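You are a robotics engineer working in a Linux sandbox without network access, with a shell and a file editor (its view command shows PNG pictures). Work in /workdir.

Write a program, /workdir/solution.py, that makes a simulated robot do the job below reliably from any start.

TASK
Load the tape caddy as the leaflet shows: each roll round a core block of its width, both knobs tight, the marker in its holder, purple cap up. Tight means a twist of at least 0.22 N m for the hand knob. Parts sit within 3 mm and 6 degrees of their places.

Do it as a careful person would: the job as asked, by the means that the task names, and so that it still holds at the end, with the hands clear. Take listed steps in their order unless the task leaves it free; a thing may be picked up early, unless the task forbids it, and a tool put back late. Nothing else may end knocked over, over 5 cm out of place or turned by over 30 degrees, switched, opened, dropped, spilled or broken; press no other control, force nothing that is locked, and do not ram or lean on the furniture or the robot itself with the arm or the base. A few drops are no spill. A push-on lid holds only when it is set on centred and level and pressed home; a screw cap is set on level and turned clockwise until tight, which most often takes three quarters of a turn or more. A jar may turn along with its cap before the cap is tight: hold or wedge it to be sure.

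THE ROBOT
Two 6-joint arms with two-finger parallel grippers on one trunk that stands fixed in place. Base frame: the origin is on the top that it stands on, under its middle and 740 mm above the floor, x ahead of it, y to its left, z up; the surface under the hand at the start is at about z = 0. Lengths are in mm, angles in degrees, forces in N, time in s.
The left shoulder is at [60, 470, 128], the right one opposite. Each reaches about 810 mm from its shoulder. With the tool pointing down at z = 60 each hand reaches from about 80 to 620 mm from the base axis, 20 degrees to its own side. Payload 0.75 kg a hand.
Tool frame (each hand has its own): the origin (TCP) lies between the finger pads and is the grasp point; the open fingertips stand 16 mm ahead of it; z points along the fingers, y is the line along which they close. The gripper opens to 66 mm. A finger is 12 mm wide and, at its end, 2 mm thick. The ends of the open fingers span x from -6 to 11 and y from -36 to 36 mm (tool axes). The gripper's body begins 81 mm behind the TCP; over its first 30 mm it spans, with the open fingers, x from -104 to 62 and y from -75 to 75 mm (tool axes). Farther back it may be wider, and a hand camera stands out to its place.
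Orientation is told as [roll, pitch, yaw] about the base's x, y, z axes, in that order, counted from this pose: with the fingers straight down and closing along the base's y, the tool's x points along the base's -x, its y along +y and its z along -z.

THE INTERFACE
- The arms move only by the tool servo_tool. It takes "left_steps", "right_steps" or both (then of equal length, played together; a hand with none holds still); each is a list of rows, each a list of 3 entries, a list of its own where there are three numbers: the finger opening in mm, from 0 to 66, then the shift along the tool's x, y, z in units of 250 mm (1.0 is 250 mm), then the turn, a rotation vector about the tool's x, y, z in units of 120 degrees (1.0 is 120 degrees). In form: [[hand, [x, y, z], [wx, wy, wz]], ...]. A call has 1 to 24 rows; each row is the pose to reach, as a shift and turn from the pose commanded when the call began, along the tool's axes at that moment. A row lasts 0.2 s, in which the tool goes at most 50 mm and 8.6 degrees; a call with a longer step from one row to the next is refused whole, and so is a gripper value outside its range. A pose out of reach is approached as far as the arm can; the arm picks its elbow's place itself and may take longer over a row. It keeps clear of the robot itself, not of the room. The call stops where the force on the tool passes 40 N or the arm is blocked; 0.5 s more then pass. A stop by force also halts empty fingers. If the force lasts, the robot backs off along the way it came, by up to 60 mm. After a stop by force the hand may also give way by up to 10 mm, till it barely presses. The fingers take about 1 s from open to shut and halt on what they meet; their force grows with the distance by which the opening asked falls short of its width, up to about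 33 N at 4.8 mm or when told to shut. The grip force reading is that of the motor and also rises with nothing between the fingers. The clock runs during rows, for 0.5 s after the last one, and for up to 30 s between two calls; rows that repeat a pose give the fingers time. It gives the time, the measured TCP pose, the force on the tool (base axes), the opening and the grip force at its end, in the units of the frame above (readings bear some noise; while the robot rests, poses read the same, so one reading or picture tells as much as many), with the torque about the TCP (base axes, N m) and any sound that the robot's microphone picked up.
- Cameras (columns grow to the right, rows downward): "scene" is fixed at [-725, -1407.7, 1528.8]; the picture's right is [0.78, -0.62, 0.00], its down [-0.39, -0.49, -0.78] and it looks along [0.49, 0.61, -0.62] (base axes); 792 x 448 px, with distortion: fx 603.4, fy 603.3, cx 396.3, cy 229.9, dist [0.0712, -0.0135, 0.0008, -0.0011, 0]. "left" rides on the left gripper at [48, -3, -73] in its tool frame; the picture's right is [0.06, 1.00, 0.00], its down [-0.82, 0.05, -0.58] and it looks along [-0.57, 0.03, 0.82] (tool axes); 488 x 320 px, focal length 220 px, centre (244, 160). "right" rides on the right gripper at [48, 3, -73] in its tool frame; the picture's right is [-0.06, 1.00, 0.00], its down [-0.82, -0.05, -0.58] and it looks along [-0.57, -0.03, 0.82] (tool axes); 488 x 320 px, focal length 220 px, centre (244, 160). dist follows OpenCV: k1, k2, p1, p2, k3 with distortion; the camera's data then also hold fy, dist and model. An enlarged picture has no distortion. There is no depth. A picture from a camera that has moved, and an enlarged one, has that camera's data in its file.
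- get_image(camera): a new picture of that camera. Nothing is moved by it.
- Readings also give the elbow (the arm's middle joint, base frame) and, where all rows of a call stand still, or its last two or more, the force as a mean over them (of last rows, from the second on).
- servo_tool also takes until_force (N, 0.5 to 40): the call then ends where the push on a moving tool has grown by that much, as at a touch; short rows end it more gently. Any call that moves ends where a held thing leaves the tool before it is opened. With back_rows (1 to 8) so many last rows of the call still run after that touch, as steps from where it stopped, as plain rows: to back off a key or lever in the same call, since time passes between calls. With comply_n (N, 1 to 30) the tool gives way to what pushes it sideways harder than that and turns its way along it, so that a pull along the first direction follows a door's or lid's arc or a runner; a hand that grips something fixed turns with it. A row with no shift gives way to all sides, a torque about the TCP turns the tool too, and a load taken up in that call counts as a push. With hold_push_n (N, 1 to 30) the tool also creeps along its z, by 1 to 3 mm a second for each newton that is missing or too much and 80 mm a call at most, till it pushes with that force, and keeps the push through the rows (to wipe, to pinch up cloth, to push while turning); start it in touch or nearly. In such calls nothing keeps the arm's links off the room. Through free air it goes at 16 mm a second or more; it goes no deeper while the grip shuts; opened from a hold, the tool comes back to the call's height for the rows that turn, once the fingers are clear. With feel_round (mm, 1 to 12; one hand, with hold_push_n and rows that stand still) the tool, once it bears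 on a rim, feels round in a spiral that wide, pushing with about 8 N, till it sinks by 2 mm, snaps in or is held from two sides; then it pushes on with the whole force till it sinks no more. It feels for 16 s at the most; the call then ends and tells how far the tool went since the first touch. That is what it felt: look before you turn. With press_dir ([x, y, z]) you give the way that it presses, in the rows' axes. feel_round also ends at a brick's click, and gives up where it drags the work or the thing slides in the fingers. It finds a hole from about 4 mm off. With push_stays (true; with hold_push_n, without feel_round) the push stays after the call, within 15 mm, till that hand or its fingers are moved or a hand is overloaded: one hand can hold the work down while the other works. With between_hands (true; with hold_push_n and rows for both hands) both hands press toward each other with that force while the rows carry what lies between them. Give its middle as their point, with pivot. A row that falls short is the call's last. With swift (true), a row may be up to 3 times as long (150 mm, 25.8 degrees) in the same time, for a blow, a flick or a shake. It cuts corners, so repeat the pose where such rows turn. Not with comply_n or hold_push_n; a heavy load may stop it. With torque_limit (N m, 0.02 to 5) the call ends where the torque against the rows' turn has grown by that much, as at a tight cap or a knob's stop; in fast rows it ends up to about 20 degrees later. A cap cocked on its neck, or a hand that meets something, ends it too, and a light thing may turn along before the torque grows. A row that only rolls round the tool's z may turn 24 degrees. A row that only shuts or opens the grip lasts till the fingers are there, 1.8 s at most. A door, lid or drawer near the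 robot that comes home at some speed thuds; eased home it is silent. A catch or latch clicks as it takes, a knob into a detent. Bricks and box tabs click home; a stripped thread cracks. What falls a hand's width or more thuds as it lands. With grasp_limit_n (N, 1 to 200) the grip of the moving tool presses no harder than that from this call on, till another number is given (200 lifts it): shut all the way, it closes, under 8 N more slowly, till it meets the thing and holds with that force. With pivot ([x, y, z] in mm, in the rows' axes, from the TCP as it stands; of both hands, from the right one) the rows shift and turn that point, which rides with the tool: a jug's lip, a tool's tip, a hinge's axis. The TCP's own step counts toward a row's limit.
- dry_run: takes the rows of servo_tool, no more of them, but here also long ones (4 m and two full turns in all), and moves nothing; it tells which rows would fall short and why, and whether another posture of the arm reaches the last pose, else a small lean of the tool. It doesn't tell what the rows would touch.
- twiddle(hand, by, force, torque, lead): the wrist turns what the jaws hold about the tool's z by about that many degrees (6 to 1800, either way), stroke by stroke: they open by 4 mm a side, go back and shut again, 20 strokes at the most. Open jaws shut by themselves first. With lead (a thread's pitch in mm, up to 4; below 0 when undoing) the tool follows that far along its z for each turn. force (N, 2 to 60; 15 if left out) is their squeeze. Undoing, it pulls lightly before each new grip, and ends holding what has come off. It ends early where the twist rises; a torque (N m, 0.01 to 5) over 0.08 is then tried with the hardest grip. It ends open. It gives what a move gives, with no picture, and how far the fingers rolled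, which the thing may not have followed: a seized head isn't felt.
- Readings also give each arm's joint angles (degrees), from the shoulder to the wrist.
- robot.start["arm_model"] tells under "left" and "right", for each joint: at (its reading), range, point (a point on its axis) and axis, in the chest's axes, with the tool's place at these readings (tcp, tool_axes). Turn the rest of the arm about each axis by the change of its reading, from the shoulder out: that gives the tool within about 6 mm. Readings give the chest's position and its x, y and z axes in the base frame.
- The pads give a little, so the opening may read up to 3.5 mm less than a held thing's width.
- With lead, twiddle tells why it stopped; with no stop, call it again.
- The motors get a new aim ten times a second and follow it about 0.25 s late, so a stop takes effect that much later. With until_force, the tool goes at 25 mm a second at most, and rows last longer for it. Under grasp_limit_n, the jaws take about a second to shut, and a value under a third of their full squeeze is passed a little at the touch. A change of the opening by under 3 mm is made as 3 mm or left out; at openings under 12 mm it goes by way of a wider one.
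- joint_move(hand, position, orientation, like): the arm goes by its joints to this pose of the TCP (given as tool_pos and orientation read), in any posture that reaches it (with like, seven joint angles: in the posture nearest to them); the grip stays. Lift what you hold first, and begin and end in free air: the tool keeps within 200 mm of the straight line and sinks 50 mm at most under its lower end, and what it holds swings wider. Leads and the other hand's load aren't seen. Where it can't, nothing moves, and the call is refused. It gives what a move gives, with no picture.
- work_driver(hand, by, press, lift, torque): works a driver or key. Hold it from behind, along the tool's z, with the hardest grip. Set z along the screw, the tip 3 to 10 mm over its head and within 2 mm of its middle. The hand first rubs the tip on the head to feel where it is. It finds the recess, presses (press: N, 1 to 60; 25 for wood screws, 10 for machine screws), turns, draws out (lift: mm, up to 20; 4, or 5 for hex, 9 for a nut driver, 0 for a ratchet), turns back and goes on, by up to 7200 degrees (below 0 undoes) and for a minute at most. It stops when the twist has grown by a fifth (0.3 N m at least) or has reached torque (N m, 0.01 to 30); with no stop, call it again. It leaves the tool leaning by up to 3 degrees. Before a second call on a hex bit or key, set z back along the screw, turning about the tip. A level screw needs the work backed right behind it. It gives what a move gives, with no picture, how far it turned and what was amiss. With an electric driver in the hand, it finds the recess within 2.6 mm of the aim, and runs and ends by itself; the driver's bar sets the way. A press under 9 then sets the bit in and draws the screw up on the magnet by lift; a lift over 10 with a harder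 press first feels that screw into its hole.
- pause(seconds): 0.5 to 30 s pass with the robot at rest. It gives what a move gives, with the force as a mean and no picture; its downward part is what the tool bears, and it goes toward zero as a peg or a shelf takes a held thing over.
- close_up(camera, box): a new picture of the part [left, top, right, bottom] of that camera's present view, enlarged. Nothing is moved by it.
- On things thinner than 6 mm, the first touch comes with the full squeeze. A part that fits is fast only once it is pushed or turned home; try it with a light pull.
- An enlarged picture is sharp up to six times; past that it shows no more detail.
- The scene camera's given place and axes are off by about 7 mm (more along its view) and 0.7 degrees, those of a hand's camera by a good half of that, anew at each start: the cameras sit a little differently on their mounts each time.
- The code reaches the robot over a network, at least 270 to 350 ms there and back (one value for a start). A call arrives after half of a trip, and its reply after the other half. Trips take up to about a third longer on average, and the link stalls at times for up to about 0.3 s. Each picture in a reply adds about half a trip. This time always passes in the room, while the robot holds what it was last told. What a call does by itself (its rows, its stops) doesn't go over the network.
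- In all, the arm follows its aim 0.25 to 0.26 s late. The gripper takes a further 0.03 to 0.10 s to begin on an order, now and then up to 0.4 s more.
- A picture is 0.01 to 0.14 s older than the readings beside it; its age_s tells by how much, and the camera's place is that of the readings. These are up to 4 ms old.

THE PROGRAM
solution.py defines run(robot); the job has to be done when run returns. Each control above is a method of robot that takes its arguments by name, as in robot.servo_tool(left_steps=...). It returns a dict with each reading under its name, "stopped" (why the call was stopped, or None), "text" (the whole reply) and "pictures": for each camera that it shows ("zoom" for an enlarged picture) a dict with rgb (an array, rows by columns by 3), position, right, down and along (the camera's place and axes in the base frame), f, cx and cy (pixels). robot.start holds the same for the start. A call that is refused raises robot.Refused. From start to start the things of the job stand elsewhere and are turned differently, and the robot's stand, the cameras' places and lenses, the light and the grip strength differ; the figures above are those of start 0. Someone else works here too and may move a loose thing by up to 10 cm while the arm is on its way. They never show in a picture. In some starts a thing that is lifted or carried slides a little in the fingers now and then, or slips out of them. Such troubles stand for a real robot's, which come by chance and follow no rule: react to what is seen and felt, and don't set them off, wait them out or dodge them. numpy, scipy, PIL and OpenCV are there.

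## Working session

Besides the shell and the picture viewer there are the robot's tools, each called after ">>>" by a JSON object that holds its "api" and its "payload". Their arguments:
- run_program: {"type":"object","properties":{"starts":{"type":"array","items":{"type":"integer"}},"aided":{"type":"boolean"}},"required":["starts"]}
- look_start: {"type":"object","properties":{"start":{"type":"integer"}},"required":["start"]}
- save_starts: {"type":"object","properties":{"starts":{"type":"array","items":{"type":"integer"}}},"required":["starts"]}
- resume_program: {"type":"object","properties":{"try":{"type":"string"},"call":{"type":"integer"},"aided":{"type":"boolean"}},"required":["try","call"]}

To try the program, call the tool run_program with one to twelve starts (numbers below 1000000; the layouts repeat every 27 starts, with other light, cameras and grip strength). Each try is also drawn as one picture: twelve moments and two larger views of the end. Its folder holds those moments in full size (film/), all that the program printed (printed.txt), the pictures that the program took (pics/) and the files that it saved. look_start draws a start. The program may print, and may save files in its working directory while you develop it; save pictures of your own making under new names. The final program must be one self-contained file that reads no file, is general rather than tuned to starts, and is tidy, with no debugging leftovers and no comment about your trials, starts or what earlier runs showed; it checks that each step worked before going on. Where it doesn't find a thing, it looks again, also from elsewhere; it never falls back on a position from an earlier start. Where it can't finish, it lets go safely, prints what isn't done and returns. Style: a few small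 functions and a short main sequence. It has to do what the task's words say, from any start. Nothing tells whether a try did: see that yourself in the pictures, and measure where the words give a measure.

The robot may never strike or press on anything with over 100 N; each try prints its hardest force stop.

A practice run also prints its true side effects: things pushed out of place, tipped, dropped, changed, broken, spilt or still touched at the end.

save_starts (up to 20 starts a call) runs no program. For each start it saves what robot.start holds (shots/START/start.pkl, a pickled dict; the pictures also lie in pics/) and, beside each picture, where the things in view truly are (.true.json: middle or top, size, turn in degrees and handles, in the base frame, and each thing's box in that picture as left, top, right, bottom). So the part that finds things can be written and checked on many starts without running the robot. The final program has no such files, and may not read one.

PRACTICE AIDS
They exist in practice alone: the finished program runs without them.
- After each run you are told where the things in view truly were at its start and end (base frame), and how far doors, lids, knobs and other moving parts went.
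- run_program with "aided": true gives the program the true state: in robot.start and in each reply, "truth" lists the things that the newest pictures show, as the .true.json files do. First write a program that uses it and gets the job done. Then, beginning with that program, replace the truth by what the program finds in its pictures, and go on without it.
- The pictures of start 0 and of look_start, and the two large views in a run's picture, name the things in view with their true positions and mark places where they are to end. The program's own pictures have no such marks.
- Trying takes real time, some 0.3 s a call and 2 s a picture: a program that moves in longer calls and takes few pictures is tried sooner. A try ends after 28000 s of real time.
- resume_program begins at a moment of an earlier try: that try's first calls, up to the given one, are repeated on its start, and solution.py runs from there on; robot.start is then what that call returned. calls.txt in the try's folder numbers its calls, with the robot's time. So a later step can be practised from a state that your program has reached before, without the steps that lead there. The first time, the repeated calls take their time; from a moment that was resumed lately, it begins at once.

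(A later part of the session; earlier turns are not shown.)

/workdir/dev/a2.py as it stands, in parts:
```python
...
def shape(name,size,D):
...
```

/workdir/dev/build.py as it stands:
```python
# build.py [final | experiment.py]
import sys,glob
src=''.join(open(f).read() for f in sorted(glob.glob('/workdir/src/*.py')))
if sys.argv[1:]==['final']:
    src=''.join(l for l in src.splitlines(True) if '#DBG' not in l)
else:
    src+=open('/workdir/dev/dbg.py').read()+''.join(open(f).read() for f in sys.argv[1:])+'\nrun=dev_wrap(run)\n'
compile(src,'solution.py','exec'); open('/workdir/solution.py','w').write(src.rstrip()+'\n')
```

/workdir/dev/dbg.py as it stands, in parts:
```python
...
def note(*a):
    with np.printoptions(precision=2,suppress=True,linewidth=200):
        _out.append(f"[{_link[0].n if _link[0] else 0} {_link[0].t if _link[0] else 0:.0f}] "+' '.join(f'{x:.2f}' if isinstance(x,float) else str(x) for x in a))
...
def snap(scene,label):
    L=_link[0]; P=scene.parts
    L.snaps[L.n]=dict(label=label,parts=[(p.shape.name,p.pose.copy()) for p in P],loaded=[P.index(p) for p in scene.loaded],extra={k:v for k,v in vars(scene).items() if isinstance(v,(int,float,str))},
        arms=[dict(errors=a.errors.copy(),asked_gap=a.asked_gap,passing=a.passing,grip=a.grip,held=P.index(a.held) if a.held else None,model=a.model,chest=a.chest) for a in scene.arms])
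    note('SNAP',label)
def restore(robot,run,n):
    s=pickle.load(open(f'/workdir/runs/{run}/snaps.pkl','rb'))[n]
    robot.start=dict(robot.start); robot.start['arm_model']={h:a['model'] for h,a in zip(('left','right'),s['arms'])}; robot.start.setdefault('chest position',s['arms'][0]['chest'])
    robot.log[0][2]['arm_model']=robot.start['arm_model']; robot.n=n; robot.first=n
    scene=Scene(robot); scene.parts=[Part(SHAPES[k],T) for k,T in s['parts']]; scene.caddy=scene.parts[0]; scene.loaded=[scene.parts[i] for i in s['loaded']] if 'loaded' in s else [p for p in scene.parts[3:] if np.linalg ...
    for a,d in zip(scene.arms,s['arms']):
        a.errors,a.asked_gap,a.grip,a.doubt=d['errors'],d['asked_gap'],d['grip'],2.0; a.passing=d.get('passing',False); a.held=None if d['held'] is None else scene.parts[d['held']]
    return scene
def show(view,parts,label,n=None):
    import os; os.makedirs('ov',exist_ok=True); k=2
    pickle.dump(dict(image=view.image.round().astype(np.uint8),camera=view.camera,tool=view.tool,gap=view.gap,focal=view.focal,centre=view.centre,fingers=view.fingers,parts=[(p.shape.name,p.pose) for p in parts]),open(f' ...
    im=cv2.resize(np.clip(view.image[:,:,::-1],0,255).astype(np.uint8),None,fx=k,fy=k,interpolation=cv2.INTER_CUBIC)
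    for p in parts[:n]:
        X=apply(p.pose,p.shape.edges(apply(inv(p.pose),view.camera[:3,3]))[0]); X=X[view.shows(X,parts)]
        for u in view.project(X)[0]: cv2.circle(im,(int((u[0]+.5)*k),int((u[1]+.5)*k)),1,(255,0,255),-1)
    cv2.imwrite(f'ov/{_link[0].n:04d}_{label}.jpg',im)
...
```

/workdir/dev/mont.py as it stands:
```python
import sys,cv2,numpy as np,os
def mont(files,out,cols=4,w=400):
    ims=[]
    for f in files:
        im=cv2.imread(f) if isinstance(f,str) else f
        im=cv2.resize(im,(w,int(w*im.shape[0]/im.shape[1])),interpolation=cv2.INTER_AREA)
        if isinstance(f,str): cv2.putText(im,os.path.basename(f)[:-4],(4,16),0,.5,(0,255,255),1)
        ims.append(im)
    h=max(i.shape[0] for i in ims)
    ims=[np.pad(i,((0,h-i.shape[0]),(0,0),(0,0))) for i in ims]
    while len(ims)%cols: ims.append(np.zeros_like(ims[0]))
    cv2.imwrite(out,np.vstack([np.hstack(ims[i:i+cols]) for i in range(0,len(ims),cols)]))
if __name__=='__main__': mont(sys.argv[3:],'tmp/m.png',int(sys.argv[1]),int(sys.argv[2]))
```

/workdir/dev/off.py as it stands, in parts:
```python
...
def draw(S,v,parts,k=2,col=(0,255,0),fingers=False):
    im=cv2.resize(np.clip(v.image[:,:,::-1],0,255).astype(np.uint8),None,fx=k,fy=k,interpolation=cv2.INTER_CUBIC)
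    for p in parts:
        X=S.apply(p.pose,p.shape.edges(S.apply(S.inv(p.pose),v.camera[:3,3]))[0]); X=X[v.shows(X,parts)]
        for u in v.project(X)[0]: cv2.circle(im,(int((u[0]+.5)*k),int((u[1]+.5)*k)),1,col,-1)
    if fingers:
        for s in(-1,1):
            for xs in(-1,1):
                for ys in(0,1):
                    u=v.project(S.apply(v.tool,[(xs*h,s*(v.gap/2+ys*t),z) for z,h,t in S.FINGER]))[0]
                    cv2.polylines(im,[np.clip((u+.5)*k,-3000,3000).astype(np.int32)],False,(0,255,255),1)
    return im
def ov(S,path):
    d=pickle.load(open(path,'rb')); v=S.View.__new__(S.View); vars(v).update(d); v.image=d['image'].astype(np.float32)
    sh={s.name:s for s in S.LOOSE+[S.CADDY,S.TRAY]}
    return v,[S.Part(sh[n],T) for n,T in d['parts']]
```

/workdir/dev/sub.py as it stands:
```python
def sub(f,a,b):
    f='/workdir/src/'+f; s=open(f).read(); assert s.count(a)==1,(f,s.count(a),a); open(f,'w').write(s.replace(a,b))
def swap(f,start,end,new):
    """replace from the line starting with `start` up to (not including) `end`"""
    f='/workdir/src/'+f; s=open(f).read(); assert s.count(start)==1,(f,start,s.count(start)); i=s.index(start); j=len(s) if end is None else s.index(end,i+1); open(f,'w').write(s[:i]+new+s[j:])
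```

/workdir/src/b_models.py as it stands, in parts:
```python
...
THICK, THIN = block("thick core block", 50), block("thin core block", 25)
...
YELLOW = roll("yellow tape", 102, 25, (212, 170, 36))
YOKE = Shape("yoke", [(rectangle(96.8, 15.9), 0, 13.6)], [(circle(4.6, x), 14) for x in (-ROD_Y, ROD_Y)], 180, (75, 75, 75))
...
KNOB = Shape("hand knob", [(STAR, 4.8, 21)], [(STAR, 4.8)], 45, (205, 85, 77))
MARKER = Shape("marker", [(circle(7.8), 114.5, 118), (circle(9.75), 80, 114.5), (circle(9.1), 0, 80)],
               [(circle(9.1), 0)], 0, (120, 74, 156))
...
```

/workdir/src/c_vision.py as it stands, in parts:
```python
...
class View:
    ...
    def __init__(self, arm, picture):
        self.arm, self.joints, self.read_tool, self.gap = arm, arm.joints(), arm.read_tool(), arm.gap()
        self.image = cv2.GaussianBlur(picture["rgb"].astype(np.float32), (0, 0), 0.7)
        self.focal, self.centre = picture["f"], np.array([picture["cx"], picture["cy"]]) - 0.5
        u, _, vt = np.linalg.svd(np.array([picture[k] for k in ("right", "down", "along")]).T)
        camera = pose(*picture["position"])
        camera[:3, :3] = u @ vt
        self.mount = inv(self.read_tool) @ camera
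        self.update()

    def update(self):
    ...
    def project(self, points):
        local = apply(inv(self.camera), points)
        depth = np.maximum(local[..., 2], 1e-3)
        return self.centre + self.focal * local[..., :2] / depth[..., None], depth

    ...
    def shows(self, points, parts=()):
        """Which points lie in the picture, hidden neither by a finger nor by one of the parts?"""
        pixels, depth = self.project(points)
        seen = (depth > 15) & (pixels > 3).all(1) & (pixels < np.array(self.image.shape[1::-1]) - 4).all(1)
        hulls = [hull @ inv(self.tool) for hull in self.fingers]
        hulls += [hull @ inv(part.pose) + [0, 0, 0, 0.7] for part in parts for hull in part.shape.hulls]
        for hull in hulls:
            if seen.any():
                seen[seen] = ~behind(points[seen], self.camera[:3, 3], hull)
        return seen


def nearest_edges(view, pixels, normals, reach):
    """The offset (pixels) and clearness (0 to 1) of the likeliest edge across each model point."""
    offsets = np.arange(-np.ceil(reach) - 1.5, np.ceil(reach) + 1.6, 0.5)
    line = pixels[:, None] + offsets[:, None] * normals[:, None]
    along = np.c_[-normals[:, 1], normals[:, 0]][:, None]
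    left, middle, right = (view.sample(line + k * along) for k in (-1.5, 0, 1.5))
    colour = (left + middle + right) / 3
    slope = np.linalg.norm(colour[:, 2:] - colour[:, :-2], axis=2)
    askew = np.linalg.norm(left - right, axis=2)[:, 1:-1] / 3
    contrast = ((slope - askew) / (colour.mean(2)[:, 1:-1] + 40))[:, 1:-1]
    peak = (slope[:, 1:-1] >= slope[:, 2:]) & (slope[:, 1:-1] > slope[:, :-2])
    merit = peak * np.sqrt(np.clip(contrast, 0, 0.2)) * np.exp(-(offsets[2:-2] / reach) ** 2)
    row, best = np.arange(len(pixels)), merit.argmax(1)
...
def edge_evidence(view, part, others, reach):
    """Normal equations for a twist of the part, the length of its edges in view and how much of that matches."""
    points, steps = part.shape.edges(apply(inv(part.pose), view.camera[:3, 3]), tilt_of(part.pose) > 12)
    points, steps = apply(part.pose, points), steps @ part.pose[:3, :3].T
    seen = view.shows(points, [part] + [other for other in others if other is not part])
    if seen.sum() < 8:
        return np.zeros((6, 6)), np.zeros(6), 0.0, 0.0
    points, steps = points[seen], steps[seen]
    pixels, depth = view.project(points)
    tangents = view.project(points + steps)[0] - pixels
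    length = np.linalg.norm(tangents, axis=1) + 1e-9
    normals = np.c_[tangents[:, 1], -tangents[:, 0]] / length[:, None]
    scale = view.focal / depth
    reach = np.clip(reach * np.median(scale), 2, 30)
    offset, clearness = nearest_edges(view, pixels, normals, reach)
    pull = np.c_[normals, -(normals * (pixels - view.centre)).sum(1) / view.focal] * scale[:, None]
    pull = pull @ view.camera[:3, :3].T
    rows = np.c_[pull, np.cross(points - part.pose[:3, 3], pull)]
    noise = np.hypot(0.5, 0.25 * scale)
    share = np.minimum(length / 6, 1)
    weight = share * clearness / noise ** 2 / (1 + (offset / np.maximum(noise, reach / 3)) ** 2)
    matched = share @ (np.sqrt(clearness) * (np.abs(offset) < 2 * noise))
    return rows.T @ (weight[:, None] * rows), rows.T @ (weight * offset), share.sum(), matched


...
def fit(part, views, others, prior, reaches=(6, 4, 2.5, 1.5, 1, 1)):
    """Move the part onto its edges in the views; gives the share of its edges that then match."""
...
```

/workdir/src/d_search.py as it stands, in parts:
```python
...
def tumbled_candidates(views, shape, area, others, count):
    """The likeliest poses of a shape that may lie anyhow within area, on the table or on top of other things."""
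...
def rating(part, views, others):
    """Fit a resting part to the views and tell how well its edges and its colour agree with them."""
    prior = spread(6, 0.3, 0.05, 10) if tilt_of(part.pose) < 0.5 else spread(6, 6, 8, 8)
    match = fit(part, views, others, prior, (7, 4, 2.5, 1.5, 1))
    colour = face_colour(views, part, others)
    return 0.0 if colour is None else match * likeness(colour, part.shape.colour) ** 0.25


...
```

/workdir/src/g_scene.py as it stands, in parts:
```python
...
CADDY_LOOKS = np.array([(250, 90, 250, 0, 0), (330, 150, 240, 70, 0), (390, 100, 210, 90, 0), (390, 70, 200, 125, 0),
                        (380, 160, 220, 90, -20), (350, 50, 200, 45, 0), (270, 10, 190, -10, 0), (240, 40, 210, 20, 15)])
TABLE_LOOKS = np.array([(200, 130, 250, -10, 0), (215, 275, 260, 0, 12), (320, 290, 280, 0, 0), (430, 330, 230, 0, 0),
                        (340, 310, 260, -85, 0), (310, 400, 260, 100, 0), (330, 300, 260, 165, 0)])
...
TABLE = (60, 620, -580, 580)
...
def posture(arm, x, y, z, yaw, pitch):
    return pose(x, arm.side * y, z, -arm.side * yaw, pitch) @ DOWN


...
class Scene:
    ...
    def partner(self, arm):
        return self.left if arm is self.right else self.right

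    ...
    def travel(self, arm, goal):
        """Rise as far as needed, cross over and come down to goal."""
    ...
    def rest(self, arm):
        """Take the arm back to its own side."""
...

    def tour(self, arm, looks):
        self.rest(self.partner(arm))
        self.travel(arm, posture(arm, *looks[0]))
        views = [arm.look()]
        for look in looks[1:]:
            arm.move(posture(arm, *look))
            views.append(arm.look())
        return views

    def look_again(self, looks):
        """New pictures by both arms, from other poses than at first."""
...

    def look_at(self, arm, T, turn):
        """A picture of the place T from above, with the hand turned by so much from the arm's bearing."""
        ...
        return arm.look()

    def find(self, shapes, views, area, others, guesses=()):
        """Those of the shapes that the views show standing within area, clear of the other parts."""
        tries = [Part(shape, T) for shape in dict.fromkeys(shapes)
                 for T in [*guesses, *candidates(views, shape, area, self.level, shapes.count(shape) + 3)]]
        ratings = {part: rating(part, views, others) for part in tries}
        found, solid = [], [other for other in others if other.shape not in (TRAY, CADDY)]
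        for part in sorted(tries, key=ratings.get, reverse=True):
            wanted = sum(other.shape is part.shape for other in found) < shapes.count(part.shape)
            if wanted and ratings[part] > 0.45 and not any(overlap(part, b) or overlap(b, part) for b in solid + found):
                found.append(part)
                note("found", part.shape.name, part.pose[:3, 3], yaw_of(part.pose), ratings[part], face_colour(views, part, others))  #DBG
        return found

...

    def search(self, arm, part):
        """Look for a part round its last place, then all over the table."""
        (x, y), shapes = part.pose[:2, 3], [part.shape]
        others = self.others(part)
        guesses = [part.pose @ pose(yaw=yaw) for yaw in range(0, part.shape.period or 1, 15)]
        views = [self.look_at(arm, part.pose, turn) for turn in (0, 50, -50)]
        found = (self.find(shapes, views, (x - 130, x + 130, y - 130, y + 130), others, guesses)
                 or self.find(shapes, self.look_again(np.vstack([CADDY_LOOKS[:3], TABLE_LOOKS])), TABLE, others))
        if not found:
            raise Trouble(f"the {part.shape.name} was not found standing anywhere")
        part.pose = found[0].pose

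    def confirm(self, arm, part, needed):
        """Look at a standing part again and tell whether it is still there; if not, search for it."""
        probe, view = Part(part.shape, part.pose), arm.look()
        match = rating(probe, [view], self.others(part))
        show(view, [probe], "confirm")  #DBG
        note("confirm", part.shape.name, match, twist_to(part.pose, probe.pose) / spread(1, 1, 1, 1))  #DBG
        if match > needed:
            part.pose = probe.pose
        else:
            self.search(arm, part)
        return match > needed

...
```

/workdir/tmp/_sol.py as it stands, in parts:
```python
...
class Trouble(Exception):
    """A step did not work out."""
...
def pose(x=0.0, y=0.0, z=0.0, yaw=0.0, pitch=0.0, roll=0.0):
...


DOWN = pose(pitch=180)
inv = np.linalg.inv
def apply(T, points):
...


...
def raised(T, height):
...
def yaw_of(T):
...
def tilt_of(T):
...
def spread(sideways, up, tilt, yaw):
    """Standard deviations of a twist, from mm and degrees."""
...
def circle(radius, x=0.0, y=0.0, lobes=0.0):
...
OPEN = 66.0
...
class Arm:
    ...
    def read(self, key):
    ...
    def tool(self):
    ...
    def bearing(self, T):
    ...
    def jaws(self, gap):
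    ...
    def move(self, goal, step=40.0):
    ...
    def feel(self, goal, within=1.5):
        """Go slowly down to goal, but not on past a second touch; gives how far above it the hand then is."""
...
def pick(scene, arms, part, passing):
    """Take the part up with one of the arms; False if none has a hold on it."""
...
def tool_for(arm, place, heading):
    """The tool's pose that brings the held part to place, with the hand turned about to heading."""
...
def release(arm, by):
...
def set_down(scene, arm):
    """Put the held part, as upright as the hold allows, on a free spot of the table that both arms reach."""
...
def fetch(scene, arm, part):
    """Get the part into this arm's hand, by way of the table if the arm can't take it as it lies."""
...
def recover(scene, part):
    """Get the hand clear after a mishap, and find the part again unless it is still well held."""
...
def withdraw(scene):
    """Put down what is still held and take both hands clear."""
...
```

View /workdir/tmp/m.png

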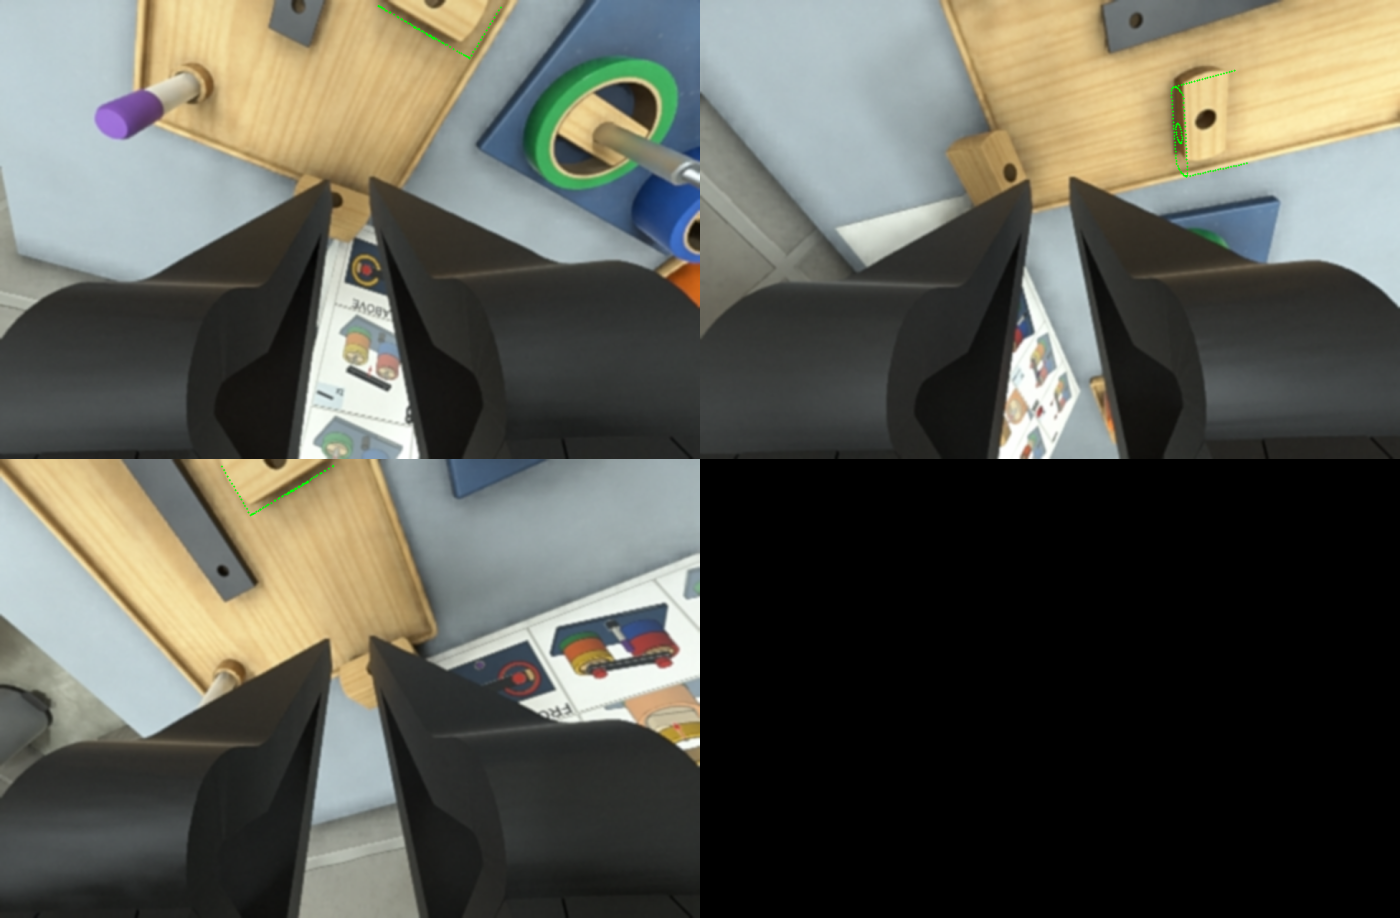

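```bash
cd /workdir/dev; python3 - <<'E'
from sub import *
sub('c_vision.py','''        self.mount = inv(self.read_tool) @ camera
''','''        self.mount = inv(self.read_tool) @ camera
        self.blind = np.zeros(self.image.shape[:2], np.uint8)
''')
sub('c_vision.py','''        hulls = [hull @ inv(self.tool) for hull in self.fingers]
''','''        seen[seen] = self.blind[tuple(pixels[seen, ::-1].round().astype(int).T)] == 0
        hulls = [hull @ inv(self.tool) for hull in self.fingers]
''')
sub('c_vision.py','''        return seen

''','''        return seen

    def edges(self, part, others):
        """The points on the part's edges that the picture shows, with the steps along them."""
        points, steps = part.shape.edges(apply(inv(part.pose), self.camera[:3, 3]), tilt_of(part.pose) > 12)
        points = apply(part.pose, points)
        seen = self.shows(points, [part] + [other for other in others if other is not part])
        return points[seen], steps[seen] @ part.pose[:3, :3].T

    def overlook(self, parts):
        """From now on, ignore the edges that these parts account for."""
        for pixel in np.vstack([self.project(self.edges(part, parts)[0])[0] for part in parts]):
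            cv2.circle(self.blind, pixel.round().astype(int).tolist(), 3, 1, -1)

''')
swap('c_vision.py','    points, steps = part.shape.edges(apply(inv(part.pose), view.camera','    pixels, depth = view.project(points)','''    points, steps = view.edges(part, others)
    if len(points) < 8:
        return np.zeros((6, 6)), np.zeros(6), 0.0, 0.0
''')
sub('d_search.py','''    prior = spread(6, 0.3, 0.05, 10) if tilt_of(part.pose) < 0.5 else spread(6, 6, 8, 8)
    match = fit(part, views, others, prior, (7, 4, 2.5, 1.5, 1))
''','''    prior, trust = (spread(6, 0.3, 0.05, 10), 1) if tilt_of(part.pose) < 0.5 else (spread(6, 6, 8, 8), 0.93)
    match = trust * fit(part, views, others, prior, (7, 4, 2.5, 1.5, 1))
''')
swap('g_scene.py','    def search(self','    def confirm(','''    def locate(self, part, views, area):
        """Put the part where the views show it within area, standing or not; False if they don't."""
        others = self.others(part)
        for view in views:
            view.overlook(others)
        guesses = [part.pose @ pose(yaw=yaw) for yaw in range(0, part.shape.period or 1, 15)]
        found = self.find([part.shape], views, area, others, guesses + tumbled_candidates(views, part.shape, area, others, 12))
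        snap(self, f"locate {self.parts.index(part)} {len(views)}")  #DBG
        for view in views * len(found): show(view, found, f"locate{views.index(view)}")  #DBG
        if found:
            part.pose = found[0].pose
        return bool(found)

    def search(self, arm, part):
        """Look for a part round its last place, then all over the table."""
        arm.asked_gap = OPEN
        views = [self.look_at(arm, part.pose, turn) for turn in (-120, -40, 40, 120)]
        if not (self.locate(part, views, np.repeat(part.pose[:2, 3], 2) + [-130, 130, -130, 130])
                or self.locate(part, self.look_again(np.vstack([CADDY_LOOKS[:3], TABLE_LOOKS])), TABLE)):
            raise Trouble(f"the {part.shape.name} was not found anywhere")

''')
sub('g_scene.py','''        self.rest(self.partner(arm))
        self.travel(arm, posture(arm, *looks[0]))
''','''        self.rest(self.partner(arm))
        arm.asked_gap = OPEN
        self.travel(arm, posture(arm, *looks[0]))
''')
sub('g_scene.py','''note("found", part.shape.name, part.pose[:3, 3], yaw_of(part.pose), ''','''note("found", part.shape.name, apply(part.pose, [0, 0, part.shape.top / 2]), tilt_of(part.pose), ''')
s=open('off.py').read().replace("v.image=d['image'].astype(np.float32)","v.image=d['image'].astype(np.float32); v.blind=np.zeros(v.image.shape[:2],np.uint8)"); open('off.py','w').write(s)
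s=open('dbg.py').read().replace("X=apply(p.pose,p.shape.edges(apply(inv(p.pose),view.camera[:3,3]))[0]); X=X[view.shows(X,parts)]","X=view.edges(p,parts)[0]"); open('dbg.py','w').write(s)
s=open('off.py').read().replace("X=S.apply(p.pose,p.shape.edges(S.apply(S.inv(p.pose),v.camera[:3,3]))[0]); X=X[v.shows(X,parts)]","X=v.edges(p,parts)[0]"); open('off.py','w').write(s)
E
grep -n "SNAP step 0" ../runs/022_start5/out.txt
cat > e13.py <<'E'
def truth_of(arm,name):
    r=arm.link.robot.log[-1][2]
    return [(t['centre'],t.get('tilt')) for t in r.get('truth',[]) if name.split()[0] in t['name']]
def trial(scene,part,dx,dy,z,pitch,roll):
    home=part.pose; arm=scene.left if home[1,3]>0 else scene.right
    note('=== TRIAL',part.shape.name)
    pick(scene,[arm],part,True)
    T=arm.tool(); goal=pose(T[0,3]+dx,T[1,3]+dy,z,yaw_of(T@DOWN))@pose(pitch=pitch,roll=roll)@DOWN
    scene.travel(arm,goal); arm.jaws(66); snap(scene,'dropped')
    for k in range(3):
        try:
            recover(scene,part); note('truth',truth_of(arm,part.shape.name))
            fetch(scene,arm,part); break
        except Trouble as t: note('TROUBLE',t)
    else: raise Trouble('gave up')
    note('=== OK')
    if part.shape is MARKER: set_down(scene,arm); return
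    goal=tool_for(arm,home,arm.bearing(home)); scene.travel(arm,raised(goal,70)); arm.move(raised(goal,25),step=15)
    arm.feel(raised(goal,-3),within=4.5); part.pose=pose(*part.pose[:2,3],home[2,3],yaw_of(part.pose)); release(arm,16)
def run(robot):
    scene=restore(robot,RUN,N)
    for shape,k,*a in TRIALS:
        part=sorted([p for p in scene.parts if p.shape is shape],key=lambda p:p.pose[0,3])[k]
        try: trial(scene,part,*a)
        except Trouble as t:
            note('=== FAILED',t)
            try: withdraw(scene)
            except Trouble: pass
            scene.parts.remove(part)
E
cat > e13a.py <<'E'
RUN,N='022_start5',NN
TRIALS=[(KNOB,0,-20,90,110,0,55),(THICK,0,-40,60,120,0,50),(MARKER,0,-60,-60,190,-20,0),(YELLOW,0,0,-50,150,-20,10),(THIN,1,0,40,140,0,45),(YOKE,0,0,60,150,0,20)]
E
```

```text
18:[64 92] SNAP step 0
```

```bash
cd /workdir; sed -i 's/NN/64/' dev/e13a.py; python3 dev/build.py dev/e13.py dev/e13a.py; python3 -m pyflakes solution.py 2>/dev/null | head
```

```text
(no output)
```

>>> {"api": "resume_program", "payload": {"try": "022_start5", "call": 64, "aided": true}}

```text
start 5: the program ran to its end; ended at 1068 s after 604 calls; force stops 0; side effects: none; picture: runs/023_start5/film.png
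truly, at the start (base frame, mm): caddy base middle [395.0, -9.0, 72.0], turned -88.0 degrees; thick core block middle [234.0, -472.0, 25.0], turned 41.0 degrees; blue court tape middle [263.0, 240.0, 31.0], turned -90.0 degrees; thin core block middle [446.0, -235.0, 19.0], turned -90.0 degrees; green court tape middle [320.0, 360.0, 19.0], turned -90.0 degrees; thick core block middle [310.0, -235.0, 31.0], turned -90.0 degrees; red court tape middle [453.0, 360.0, 31.0], turned -90.0 degrees; thick core block middle [514.0, -235.0, 31.0], turned -90.0 degrees; orange court tape middle [493.0, 240.0, 31.0], turned -90.0 degrees; thin core block middle [378.0, -235.0, 19.0], turned -90.0 degrees; yellow court tape middle [378.0, 240.0, 19.0], turned -90.0 degrees; carrying yoke middle [348.0, -318.0, 13.0], turned 0.0 degrees; chalk marker middle [508.0, -380.0, 65.0], turned -90.0 degrees; hand knob middle [231.0, -383.0, 17.0], turned 93.0 degrees; hand knob middle [392.0, -479.0, 11.0], turned 70.0 degrees; parts tray middle [378.0, -300.0, 13.0], turned -90.0 degrees
truly, at the end (base frame, mm): caddy base middle [395.0, -9.0, 72.0], turned -88.0 degrees; thick core block middle [231.0, -469.0, 25.0], turned -139.0 degrees; blue court tape middle [263.0, 240.0, 31.0], turned -90.0 degrees; thin core block middle [447.0, -233.0, 19.0], turned -90.0 degrees; green court tape middle [320.0, 360.0, 19.0], turned -90.0 degrees; thick core block middle [310.0, -241.0, 31.0], turned -95.0 degrees; red court tape middle [453.0, 360.0, 31.0], turned -90.0 degrees; thick core block middle [514.0, -235.0, 31.0], turned -90.0 degrees; orange court tape middle [493.0, 240.0, 31.0], turned -90.0 degrees; thin core block middle [378.0, -235.0, 19.0], turned -90.0 degrees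; yellow court tape middle [380.0, 239.0, 19.0], turned -88.0 degrees; carrying yoke middle [351.0, -318.0, 13.0], turned 0.0 degrees; chalk marker middle [194.0, 98.0, 10.0], turned 3.0 degrees; hand knob middle [202.0, 13.0, 16.0], turned 4.0 degrees; hand knob middle [383.0, -481.0, 11.0], turned 63.0 degrees; parts tray middle [378.0, -300.0, 13.0], turned -90.0 degrees
```

```bash
cd /workdir; grep -v -E "feel|gap |SNAP|cand " runs/023_start5/out.txt | sed -E 's/ +/ /g; s/\[ /[/g' | cut -c1-150
```

```text
[64 93] === TRIAL hand knob
[66 93] pick right hand knob [233.35 -382.42 28.78] 25.98 0.00 0
[68 99] confirm hand knob 0.81 [0.08 -0.37 -0.18 -0. 0. -0.33]
[70 101] confirm hand knob 0.91 [-0.3 0.3 -0.06 -0. 0. -0.13]
[75 110] regard hand knob 0.90 [-0.43 0.26 0.42 0.66 -0.87 0.42] 30.80
[88 135] found hand knob [170.33 -318.03 14.45] 90.87 0.73 [88.39 49.47 29.37]
[88 135] truth [([173.0, -319.0, 16.0], 90), ([392.0, -479.0, 11.0], 0)]
[90 135] pick right hand knob [179.65 -319.12 21.2 ] -6.70 40.87 0
[93 145] confirm hand knob 0.83 [-1.23 -0.46 -2.19 -0.31 -1.99 0.83]
[95 147] confirm hand knob 0.77 [0.37 -0.15 0.93 0.49 0.21 -0.21]
[100 155] regard hand knob 0.86 [0.06 -0.93 1.29 -0.24 3.37 -0.94] 30.40
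[101 155] set_down right [194.54 -31. 23.83] 90.00 36.96 90.00
[109 168] pick right hand knob [196.53 -31.57 22.75] 91.32 40.00 0
[113 172] confirm hand knob 0.82 [-3.45 3.08 -2.29 -3.08 5.01 -6.81]
[115 174] confirm hand knob 0.83 [-0.03 -0.13 -0.47 -0.32 0.37 -0.14]
[116 176] stopped right stopped in row 4 (right hand): the force on the tool changed by as much as was asked; the commanded pose now l [193.08 -26.52 
[119 181] TROUBLE the fingers met something on their way to the hand knob
[131 202] found hand knob [195.04 -36.64 15.36] 89.61 0.76 [158.39 65.26 51.75]
[131 202] truth [([193.0, -33.0, 16.0], 90), ([392.0, -479.0, 11.0], 0)]
[133 202] pick right hand knob [191.34 -23.37 25.69] 65.81 45.69 0
[136 211] confirm hand knob 0.56 [-0.01 0.45 0.34 0.55 -5.35 0.01]
[138 213] confirm hand knob 0.51 [0.29 -0.21 -1.01 -0.16 -4.21 -0.16]
[147 227] found hand knob [195.13 -36.62 14.8 ] 89.07 0.74 [150.98 60.84 50.17]
[153 235] pick right hand knob [196.86 -33.39 23.74] 85.71 9.49 1
[155 239] confirm hand knob 0.74 [-0.96 0.15 -2.81 -1.32 -6.56 -0.67]
[157 241] confirm hand knob 0.77 [0.43 -0.46 1.86 -0.12 -4.56 -0.46]
[162 248] regard hand knob 0.92 [-1.07 -0.32 0.65 -1.64 1.88 -0.2 ] 30.80
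[163 248] set_down right [204.25 12.79 24.64] 90.00 2.53 90.00
[171 260] pick right hand knob [204.87 13.5 24.71] 90.41 0.00 1
[174 264] confirm hand knob 0.76 [0.22 -0.33 -2.71 0.37 -4.93 -0.19]
[176 266] confirm hand knob 0.75 [-0.48 -0.13 0.76 -0.15 7.87 0.71]
[181 273] regard hand knob 0.92 [-1.09 -0.96 0.43 2.35 1.75 -0.07] 30.80
[182 273] set_down right [205.45 13.04 25.2 ] 90.00 3.04 90.00
[189 284] pick right hand knob [205.09 14.71 24.71] 89.82 0.00 1
[192 288] confirm hand knob 0.77 [0.63 -0.89 -3.06 0.27 -3.84 -0.11]
[194 290] confirm hand knob 0.74 [-0.25 -0.2 0.74 0.07 3.78 0.02]
[201 300] regard hand knob 0.92 [-0.48 -0.69 -0.06 -0.4 1.87 0.11] 30.80
[202 300] set_down right [204.66 12.76 23.36] 90.00 1.99 90.00
[209 310] pick right hand knob [203.76 12.92 24.71] 89.92 0.00 1
[212 314] confirm hand knob 0.75 [0.27 -1.07 -3.25 0.1 -4.59 0.25]
[214 316] confirm hand knob 0.75 [-0.74 -0.3 1.11 0.3 7.3 -0.02]
[220 325] regard hand knob 0.92 [-1.05 -1.1 -0.32 2.18 1.71 0.33] 30.80
[221 325] set_down right [205.39 12.48 22.8 ] 90.00 2.78 90.00
[228 336] pick right hand knob [205.1 13.97 24.71] 89.64 0.00 1
[231 340] confirm hand knob 0.75 [0.61 -1.06 -2.9 0.17 -5.3 -0.04]
[233 342] confirm hand knob 0.77 [-0.93 -0.07 0.79 0.25 7.86 0.32]
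[240 352] regard hand knob 0.92 [-0.42 -0.7 0.44 2.7 1.7 0.29] 30.80
[240 352] TROUBLE no hold was found on the hand knob
[242 354] regard hand knob 0.92 [-0.02 0.19 -0.13 0.17 0.01 0.04] 30.80
[242 354] truth [([202.0, 9.0, 77.0], 88), ([392.0, -479.0, 11.0], 0)]
[243 354] set_down right [205.56 13.4 23.28] 90.00 3.35 90.00
[252 367] pick right hand knob [207.37 15.64 24.71] 89.67 0.00 1
[255 370] confirm hand knob 0.74 [-0.14 0.06 -3.12 0.2 0.75 0.67]
[257 372] confirm hand knob 0.75 [-0.22 -0.1 0.29 0.04 -1.35 0.15]
[262 381] regard hand knob 0.92 [-1.09 -0.68 -0.83 -0.19 1.63 0.24] 30.80
[263 381] set_down right [204.82 11.92 21.45] 90.00 1.24 90.00
[270 391] pick right hand knob [204.92 12.75 24.71] 89.76 0.00 1
[273 395] confirm hand knob 0.76 [0.2 -1.25 -3.23 0.3 -3.97 0.11]
[275 397] confirm hand knob 0.76 [-0.61 -0.55 1.42 0.11 7.25 0.4 ]
[280 405] regard hand knob 0.92 [-1.03 0.79 0.2 3.29 1.79 0.56] 30.80
[281 405] set_down right [205.93 11.56 23.88] 90.00 3.83 90.00
[288 415] pick right hand knob [207.14 13.47 24.71] 89.57 0.00 1
[291 419] confirm hand knob 0.78 [-0.19 -0.94 -3.28 0.21 4.53 0.43]
[293 421] confirm hand knob 0.77 [0.47 -0.15 1.14 0.12 -5.8 -0.69]
[298 429] regard hand knob 0.92 [-0.75 0.39 0.2 -0.94 1.66 -0.23] 30.80
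[299 429] set_down right [204.69 12.35 19.9 ] 90.00 1.84 90.00
[306 440] pick right hand knob [206.12 12.63 24.71] 90.34 0.00 1
[309 443] confirm hand knob 0.76 [-0.4 -0.74 -3.02 0.26 4.75 0.29]
[311 445] confirm hand knob 0.78 [0.43 0.04 0.59 0.01 -6.35 -0.77]
[316 454] regard hand knob 0.92 [-0.54 -0.19 -0.28 -1.15 1.7 0.36] 30.80
[317 454] set_down right [204.6 12.96 25.85] 90.00 2.15 90.00
[324 465] pick right hand knob [203.96 15.12 24.71] 90.01 0.00 1
[327 468] confirm hand knob 0.77 [0.2 -0.37 -3.14 0.22 -4.11 -0.1 ]
[329 470] confirm hand knob 0.76 [0.33 -0.36 1.54 0.27 -2.87 -0.19]
[334 479] regard hand knob 0.92 [-0.71 2. 0.1 -5.47 1.92 -0.38] 30.90
[334 479] TROUBLE no hold was found on the hand knob
[334 479] === FAILED gave up
[335 479] set_down right [203.63 12.35 22.62] 90.00 5.86 90.00
[342 494] === TRIAL thick core block
[344 494] pick right thick core block [237.77 -469.53 45.41] 40.58 0.00 0
[346 497] confirm thick core block 0.95 [-0.35 -0.4 -0.03 0. -0. -0.26]
[348 499] confirm thick core block 0.94 [-0.35 0.01 0.08 0.01 -0. 0.32]
[353 507] regard thick core block 0.96 [0.18 -0.07 -0.94 -0.29 -0.11 0. ] 33.00
[367 534] found thick core block [218.93 -383.54 36.81] 12.57 0.88 [194.52 159.44 107.23]
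[367 534] truth [([217.0, -384.0, 38.0], 13), ([310.0, -235.0, 31.0], 0), ([514.0, -235.0, 31.0], 0)]
[370 534] pick right thick core block [223.05 -383.1 56.82] 133.94 30.31 0
[372 548] confirm thick core block 0.86 [-0.44 0.17 0.2 0.36 0.05 -0.48]
[374 550] confirm thick core block 0.88 [-0.14 0.43 -0.1 0.29 -0.11 -0.18]
[379 558] regard thick core block 0.88 [-0.13 -1.21 -0.41 -0.07 0.18 -0.16] 33.00
[379 558] === OK
[385 571] === TRIAL marker
[387 571] pick right marker [512.13 -378.88 116.07] 15.00 0.01 0
[390 578] confirm marker 0.72 [0.19 -0.25 0.04 0. -0.01 -0. ]
[392 580] confirm marker 0.75 [-0.03 -0.16 0.03 -0. -0.01 -0. ]
[397 588] regard marker 0.79 [-1.78 0.06 -2.41 0.07 -1.76 -0.01] 18.00
[415 619] found marker [469.94 -518.74 8.49] 88.68 0.63 [129.97 93.19 159.58]
[415 619] truth [([467.0, -518.0, 10.0], 89)]
[417 619] pick right marker [430.53 -553.77 19.33] 41.57 38.68 0
[419 627] confirm marker 0.72 [-2.61 -1.23 0.79 -0.14 0.15 -0.16]
[421 629] confirm marker 0.70 [-0.3 -0.12 0.29 -0.02 0.03 0.14]
[426 638] regard marker 0.80 [-0.18 -0.1 -0.52 0.41 -0.36 0.5 ] 18.00
[428 638] set_down right [199.22 5.03 112.23] 140.00 50.56 0.00
[432 650] stopped right stopped in row 5 (right hand): the force on the tool changed by as much as was asked; the commanded pose now l [204.36 3.29 14
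[433 652] stopped right stopped in row 5 (right hand): the force on the tool changed by as much as was asked; the commanded pose now l [203.96 2.6 144
[434 652] set_down right [189.22 -44.97 112.23] 140.00 50.56 0.00
[443 663] pick right marker [193.57 -47.95 109.86] 65.15 15.00 0
[446 669] confirm marker 0.74 [-0.4 -0.67 0.02 -0. -0.01 0. ]
[448 671] confirm marker 0.76 [-0.37 -0.37 0.1 -0.01 -0.01 -0. ]
[453 680] regard marker 0.83 [-1.4 0.87 -0.91 0.56 -1.25 -0.15] 18.00
[453 680] === OK
[454 680] set_down right [205.01 0.9 108.35] 90.00 13.82 0.00
[458 688] stopped right stopped in row 6 (right hand): the force on the tool changed by as much as was asked; the commanded pose now l [206.16 8.17 13
[459 690] stopped right stopped in row 6 (right hand): the force on the tool changed by as much as was asked; the commanded pose now l [206.16 8.67 13
[460 690] set_down right [195.01 50.9 108.35] 90.00 13.82 0.00
[465 699] === TRIAL yellow tape
[469 706] pick left yellow tape [351.47 208.05 28.98] -44.55 0.01 0
[471 711] confirm yellow tape 0.97 [-0.26 -0.03 0.11 0.01 -0. -0. ]
[473 713] confirm yellow tape 0.94 [-0.03 -0.13 0.01 -0. -0. 0. ]
[478 720] regard yellow tape 0.97 [3.78 -0.47 0.02 -0.48 -0.25 -0. ] 13.30
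[493 747] found yellow tape [409.5 187.36 25.6 ] 9.44 0.77 [192.71 158.3 21.26]
[493 747] truth [([407.0, 186.0, 27.0], 10)]
[495 747] pick left yellow tape [379.2 156.99 41.32] -39.84 27.53 0
[497 756] confirm yellow tape 0.86 [-0.68 0.5 1.15 -0.1 0.5 -0.08]
[499 758] confirm yellow tape 0.81 [-0.24 -0.33 -0.3 -0.07 0.09 -0.02]
[504 766] regard yellow tape 0.91 [1.15 0.26 -0.39 -0.57 0.24 0.21] 12.90
[504 766] === OK
[511 778] === TRIAL thin core block
[515 782] pick right thin core block [448.45 -231.78 31.58] 90.02 0.00 0
[517 786] confirm thin core block 0.95 [-0.17 -0.16 -0.21 0. 0. 0.28]
[519 788] confirm thin core block 0.96 [-0.27 -0.31 -0.06 0. 0. -0.26]
[524 795] regard thin core block 0.95 [-0.62 1.33 -0.2 -0.18 -0.64 0.05] 33.00
[539 822] found thin core block [432.12 -212.37 22.34] 8.34 0.87 [204.27 165.43 109.6 ]
[539 822] truth [([430.0, -213.0, 23.0], 8), ([378.0, -235.0, 19.0], 0)]
[541 822] pick right thin core block [432.14 -214.63 34.94] 99.71 28.24 0
[543 834] confirm thin core block 0.88 [-0.56 -0.35 -0.14 0.12 0.6 0.01]
[545 836] confirm thin core block 0.88 [0.19 -0.71 0.26 -0.41 -0.27 0.1 ]
[550 844] regard thin core block 0.89 [-0.55 0.07 -0.33 0.05 0.06 0.04] 33.00
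[550 844] === OK
[557 857] === TRIAL yoke
[559 857] pick right yoke [312.54 -317.31 25.63] 0.02 0.02 0
[562 863] confirm yoke 0.95 [0.1 -0.38 0.15 -0. 0.01 0.12]
[564 865] confirm yoke 0.92 [-0.34 -0.2 0.17 0. 0.03 -0.09]
[569 873] regard yoke 0.97 [0.36 -0.22 -0.11 -0.03 -0.3 0.01] 31.10
[581 894] found yoke [367.5 -311.65 21.67] 89.56 0.61 [92.38 82.5 65.33]
[581 894] truth [([365.0, -312.0, 22.0], 90)]
[583 894] pick right yoke [337.87 -320.38 41.15] 16.32 40.12 1
[585 917] confirm yoke 0.66 [-2.59 -0.69 7.61 -0.05 0.34 0.09]
[587 919] confirm yoke 0.61 [1.85 -0.22 -3.45 -1.93 -0.56 0.02]
[592 926] regard yoke 0.95 [-0.28 0.89 0.82 -3.55 -0.74 -3.1 ] 13.10
[593 926] set_down right [216.68 -58. 65.52] 140.00 49.61 90.00
[604 950] pick left yoke [204.75 -34.31 141.87] 54.44 50.00 0
[606 955] confirm yoke 0.86 [-1.81 3.96 -0.54 0.06 -0.11 -1.32]
[608 957] confirm yoke 0.86 [-0.34 0.19 0.52 -0. -0.04 -0. ]
[613 965] regard yoke 0.94 [0.54 0.43 0.41 -0.12 -0.02 0.39] 31.30
[614 965] set_down left [150.66 -56.98 17.41] 10.00 40.19 0.00
[627 986] pick right yoke [157.06 -55.43 19.23] 9.67 15.00 0
[629 990] confirm yoke 0.88 [0.06 -1.45 0.13 -0. 0.01 -0.48]
[631 992] confirm yoke 0.94 [-0.34 -0.23 -0.07 0. -0.01 0.01]
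[636 1000] regard yoke 0.38 [1.84 -4.13 6.88 -4.3 7.23 1.5 ] 29.20
[636 1000] TROUBLE the yoke does not lie in the hand as it should
[637 1002] stopped right stopped in row 1 (right hand): the held thing left the tool; the commanded pose is now the measured one [158.75 -61.44 54.32]
[637 1002] TROUBLE the right arm was stopped: stopped in row 1 (right hand): the held thing left the tool; the commanded pose is now the measured one
[649 1022] found yoke [194.94 -55.91 6.99] 0.00 0.91 [77.25 77. 75.89]
[649 1022] truth [([193.0, -57.0, 7.0], 0)]
[652 1022] pick right yoke [235.33 -49.83 19.42] -171.44 15.00 0
[654 1041] confirm yoke 0.89 [0.06 -0.23 -0.25 0. -0. -0.19]
[656 1043] confirm yoke 0.90 [-0.24 -0.27 0.01 0. -0.03 0.21]
[661 1050] regard yoke 0.89 [-0.08 -1.32 -0.09 5. 0.26 -1.52] 31.10
[661 1050] === OK
[666 1064] stopped right stopped in row 9 (right hand): the force on the tool changed by as much as was asked; the commanded pose now l [310.66 -318.4
[668 1068] max elbow y 494.00
```

```bash
cd /workdir; sed -n '/^\[113 /,/^\[119 /p;/^\[627 /,/^\[637 /p;/^\[652 /,$p;/^\[454 /,/^\[465 /p' runs/023_start5/out.txt | sed -E 's/ +/ /g; s/\[ /[/g; s/stopped in row.*now l//' | cut -c1-170; python3 dev/mont.py 3 520 runs/023_start5/ov/0115_confirm.jpg runs/023_start5/ov/0131_locate1.jpg runs/023_start5/ov/0631_confirm.jpg runs/023_start5/ov/0636_regard.jpg runs/023_start5/ov/0661_regard.jpg runs/023_start5/ov/0606_confirm.jpg; ls runs/023_start5/film
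```

```text
[113 172] confirm hand knob 0.82 [-3.45 3.08 -2.29 -3.08 5.01 -6.81]
[115 174] confirm hand knob 0.83 [-0.03 -0.13 -0.47 -0.32 0.37 -0.14]
[116 176] stopped right  [193.08 -26.52 73.9 ] [0.6, 2.0, 0.0]
[116 176] feel [4.2 4.27 -48.7 -4.6 5.02 -5.51] [0.6, 2.0, 0.0]
[117 178] feel [4.3 4.17 -44.1 -4.9 4.28 -4.74] [-0.6, -1.9, 1.0]
[118 179] feel [4.31 5.51 -30.76 -3.8 3.12 -3.78] [-1.8, -9.3, -0.5]
[119 181] feel [4.92 6.34 -21.24 -3. 2.36 -2.83] [-2.7, -12.6, -0.7]
[454 680] set_down right [205.01 0.9 108.35] 90.00 13.82 0.00
[458 688] stopped right  [206.16 8.17 139.99] [-0.9, -3.4, -0.4]
[458 688] feel [-1.15 -7.27 -34.64 -3.12 0.81 -0.02] [-0.9, -3.4, -0.4]
[459 690] stopped right  [206.16 8.67 139.6 ] [-1.2, -4.1, -1.9]
[459 690] feel [-1.15 -7.77 -34.25 -3.71 0.81 0.28] [-1.2, -4.1, -1.9]
[460 690] set_down right [195.01 50.9 108.35] 90.00 13.82 0.00
[463 696] feel [0.09 0.19 -2.28 -0.22 0.23 0.01] [0.0, 2.2, 6.1]
[465 699] === TRIAL yellow tape
[627 986] pick right yoke [157.06 -55.43 19.23] 9.67 15.00 0
[629 990] confirm yoke 0.88 [0.06 -1.45 0.13 -0. 0.01 -0.48]
[631 992] confirm yoke 0.94 [-0.34 -0.23 -0.07 0. -0.01 0.01]
[632 995] feel [0.33 -0.69 -2.51 0.03 -0.13 0.04] [0.8, 0.2, 2.4]
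[633 996] feel [-0.47 -1.21 -0.28 0.05 -0.23 -0.16] [0.6, 0.9, 1.6]
[634 998] gap 31.10 30.00
[636 1000] regard yoke 0.38 [1.84 -4.13 6.88 -4.3 7.23 1.5 ] 29.20
[636 1000] TROUBLE the yoke does not lie in the hand as it should
[637 1002] stopped right stopped in row 1 (right hand): the held thing left the tool; the commanded pose is now the measured one [158.75 -61.44 54.32] [-1.1, -0.1, 0.5]
[652 1022] pick right yoke [235.33 -49.83 19.42] -171.44 15.00 0
[654 1041] confirm yoke 0.89 [0.06 -0.23 -0.25 0. -0. -0.19]
[656 1043] confirm yoke 0.90 [-0.24 -0.27 0.01 0. -0.03 0.21]
[657 1046] feel [1.55 1.62 0.8 0.22 -0.19 -0. ] [0.3, 0.5, 2.2]
[658 1047] feel [-0.44 -0.22 -0.7 -0.22 0.15 0.2 ] [0.5, 1.1, 3.7]
[659 1049] gap 31.10 30.20
[661 1050] regard yoke 0.89 [-0.08 -1.32 -0.09 5. 0.26 -1.52] 31.10
[661 1050] === OK
[666 1064] stopped right  [310.66 -318.46 27.25] [0.8, 0.0, -0.5]
[666 1064] feel [-1.62 0.51 -5.18 0.12 0.63 0.36] [0.8, 0.0, -0.5]
[668 1068] max elbow y 494.00
00_0s.png
01_33s.png
02_87s.png
03_127s.png
04_179s.png
05_252s.png
06_388s.png
07_534s.png
08_661s.png
09_774s.png
10_960s.png
11_1068s.png
```

View /workdir/tmp/m.png

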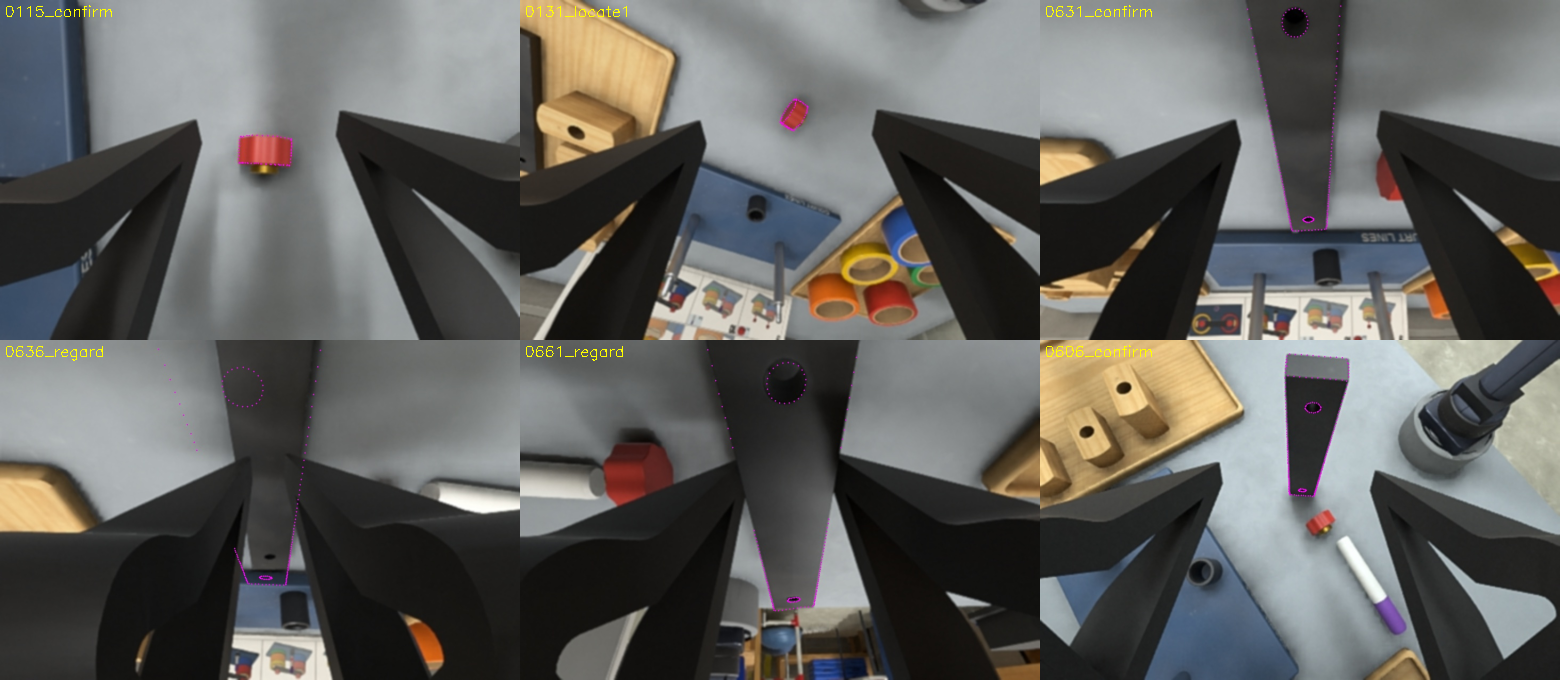

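```bash
cd /workdir; cat runs/019_start1/out.txt runs/022_start[3456]/out.txt | grep "regard" | python3 -c "
import sys,re,numpy as np,collections
np.set_printoptions(precision=1,suppress=True,linewidth=200)
D=collections.defaultdict(list)
for l in sys.stdin:
    m=re.match(r'\[.*?\] regard (.*?) (\d\.\d\d) \[(.*?)\]',l)
    D[m[1]].append([float(m[2])]+[float(x) for x in m[3].split()])
for k,v in D.items():
    v=np.array(v); print(f'{k:17}',len(v),'min match',v[:,0].min(),'rms',np.sqrt((v[:,1:]**2).mean(0)),'max',np.abs(v[:,1:]).max(0))
"
```

```text
thick core block  29 min match 0.82 rms [0.7 0.6 0.7 0.5 0.4 1. ] max [2.2 1.5 2.4 1.6 1.3 3.1]
thin core block   20 min match 0.77 rms [0.5 1.2 1.2 0.3 2.8 0.7] max [ 1.1  3.8  4.5  0.6 11.   2.8]
blue tape         21 min match 0.81 rms [3.  0.5 1.5 0.6 4.7 0.2] max [11.8  1.2  5.4  2.  20.1  0.8]
green tape        12 min match 0.87 rms [0.7 0.8 0.5 0.3 0.8 0.1] max [2.  2.2 1.1 0.6 2.5 0.3]
red tape          6 min match 0.85 rms [0.7 0.8 0.3 0.3 0.4 0.1] max [1.5 1.2 0.5 0.4 0.7 0.1]
orange tape       8 min match 0.9 rms [0.9 0.8 2.2 0.6 0.3 0.2] max [1.9 1.9 5.9 1.6 0.5 0.5]
yellow tape       8 min match 0.82 rms [0.6 0.6 2.2 0.4 0.6 0.1] max [1.1 1.1 6.1 0.8 1.3 0.3]
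yoke              4 min match 0.92 rms [2.2 0.8 1.6 0.4 2.1 1. ] max [4.1 1.1 2.8 0.8 4.1 1.7]
hand knob         18 min match 0.86 rms [0.7 0.7 0.9 1.  1.4 0.6] max [1.3 2.4 2.1 1.9 3.  0.9]
marker            4 min match 0.8 rms [2.7 0.6 0.7 0.3 1.8 0.1] max [4.9 1.  1.1 0.5 3.  0.1]
```

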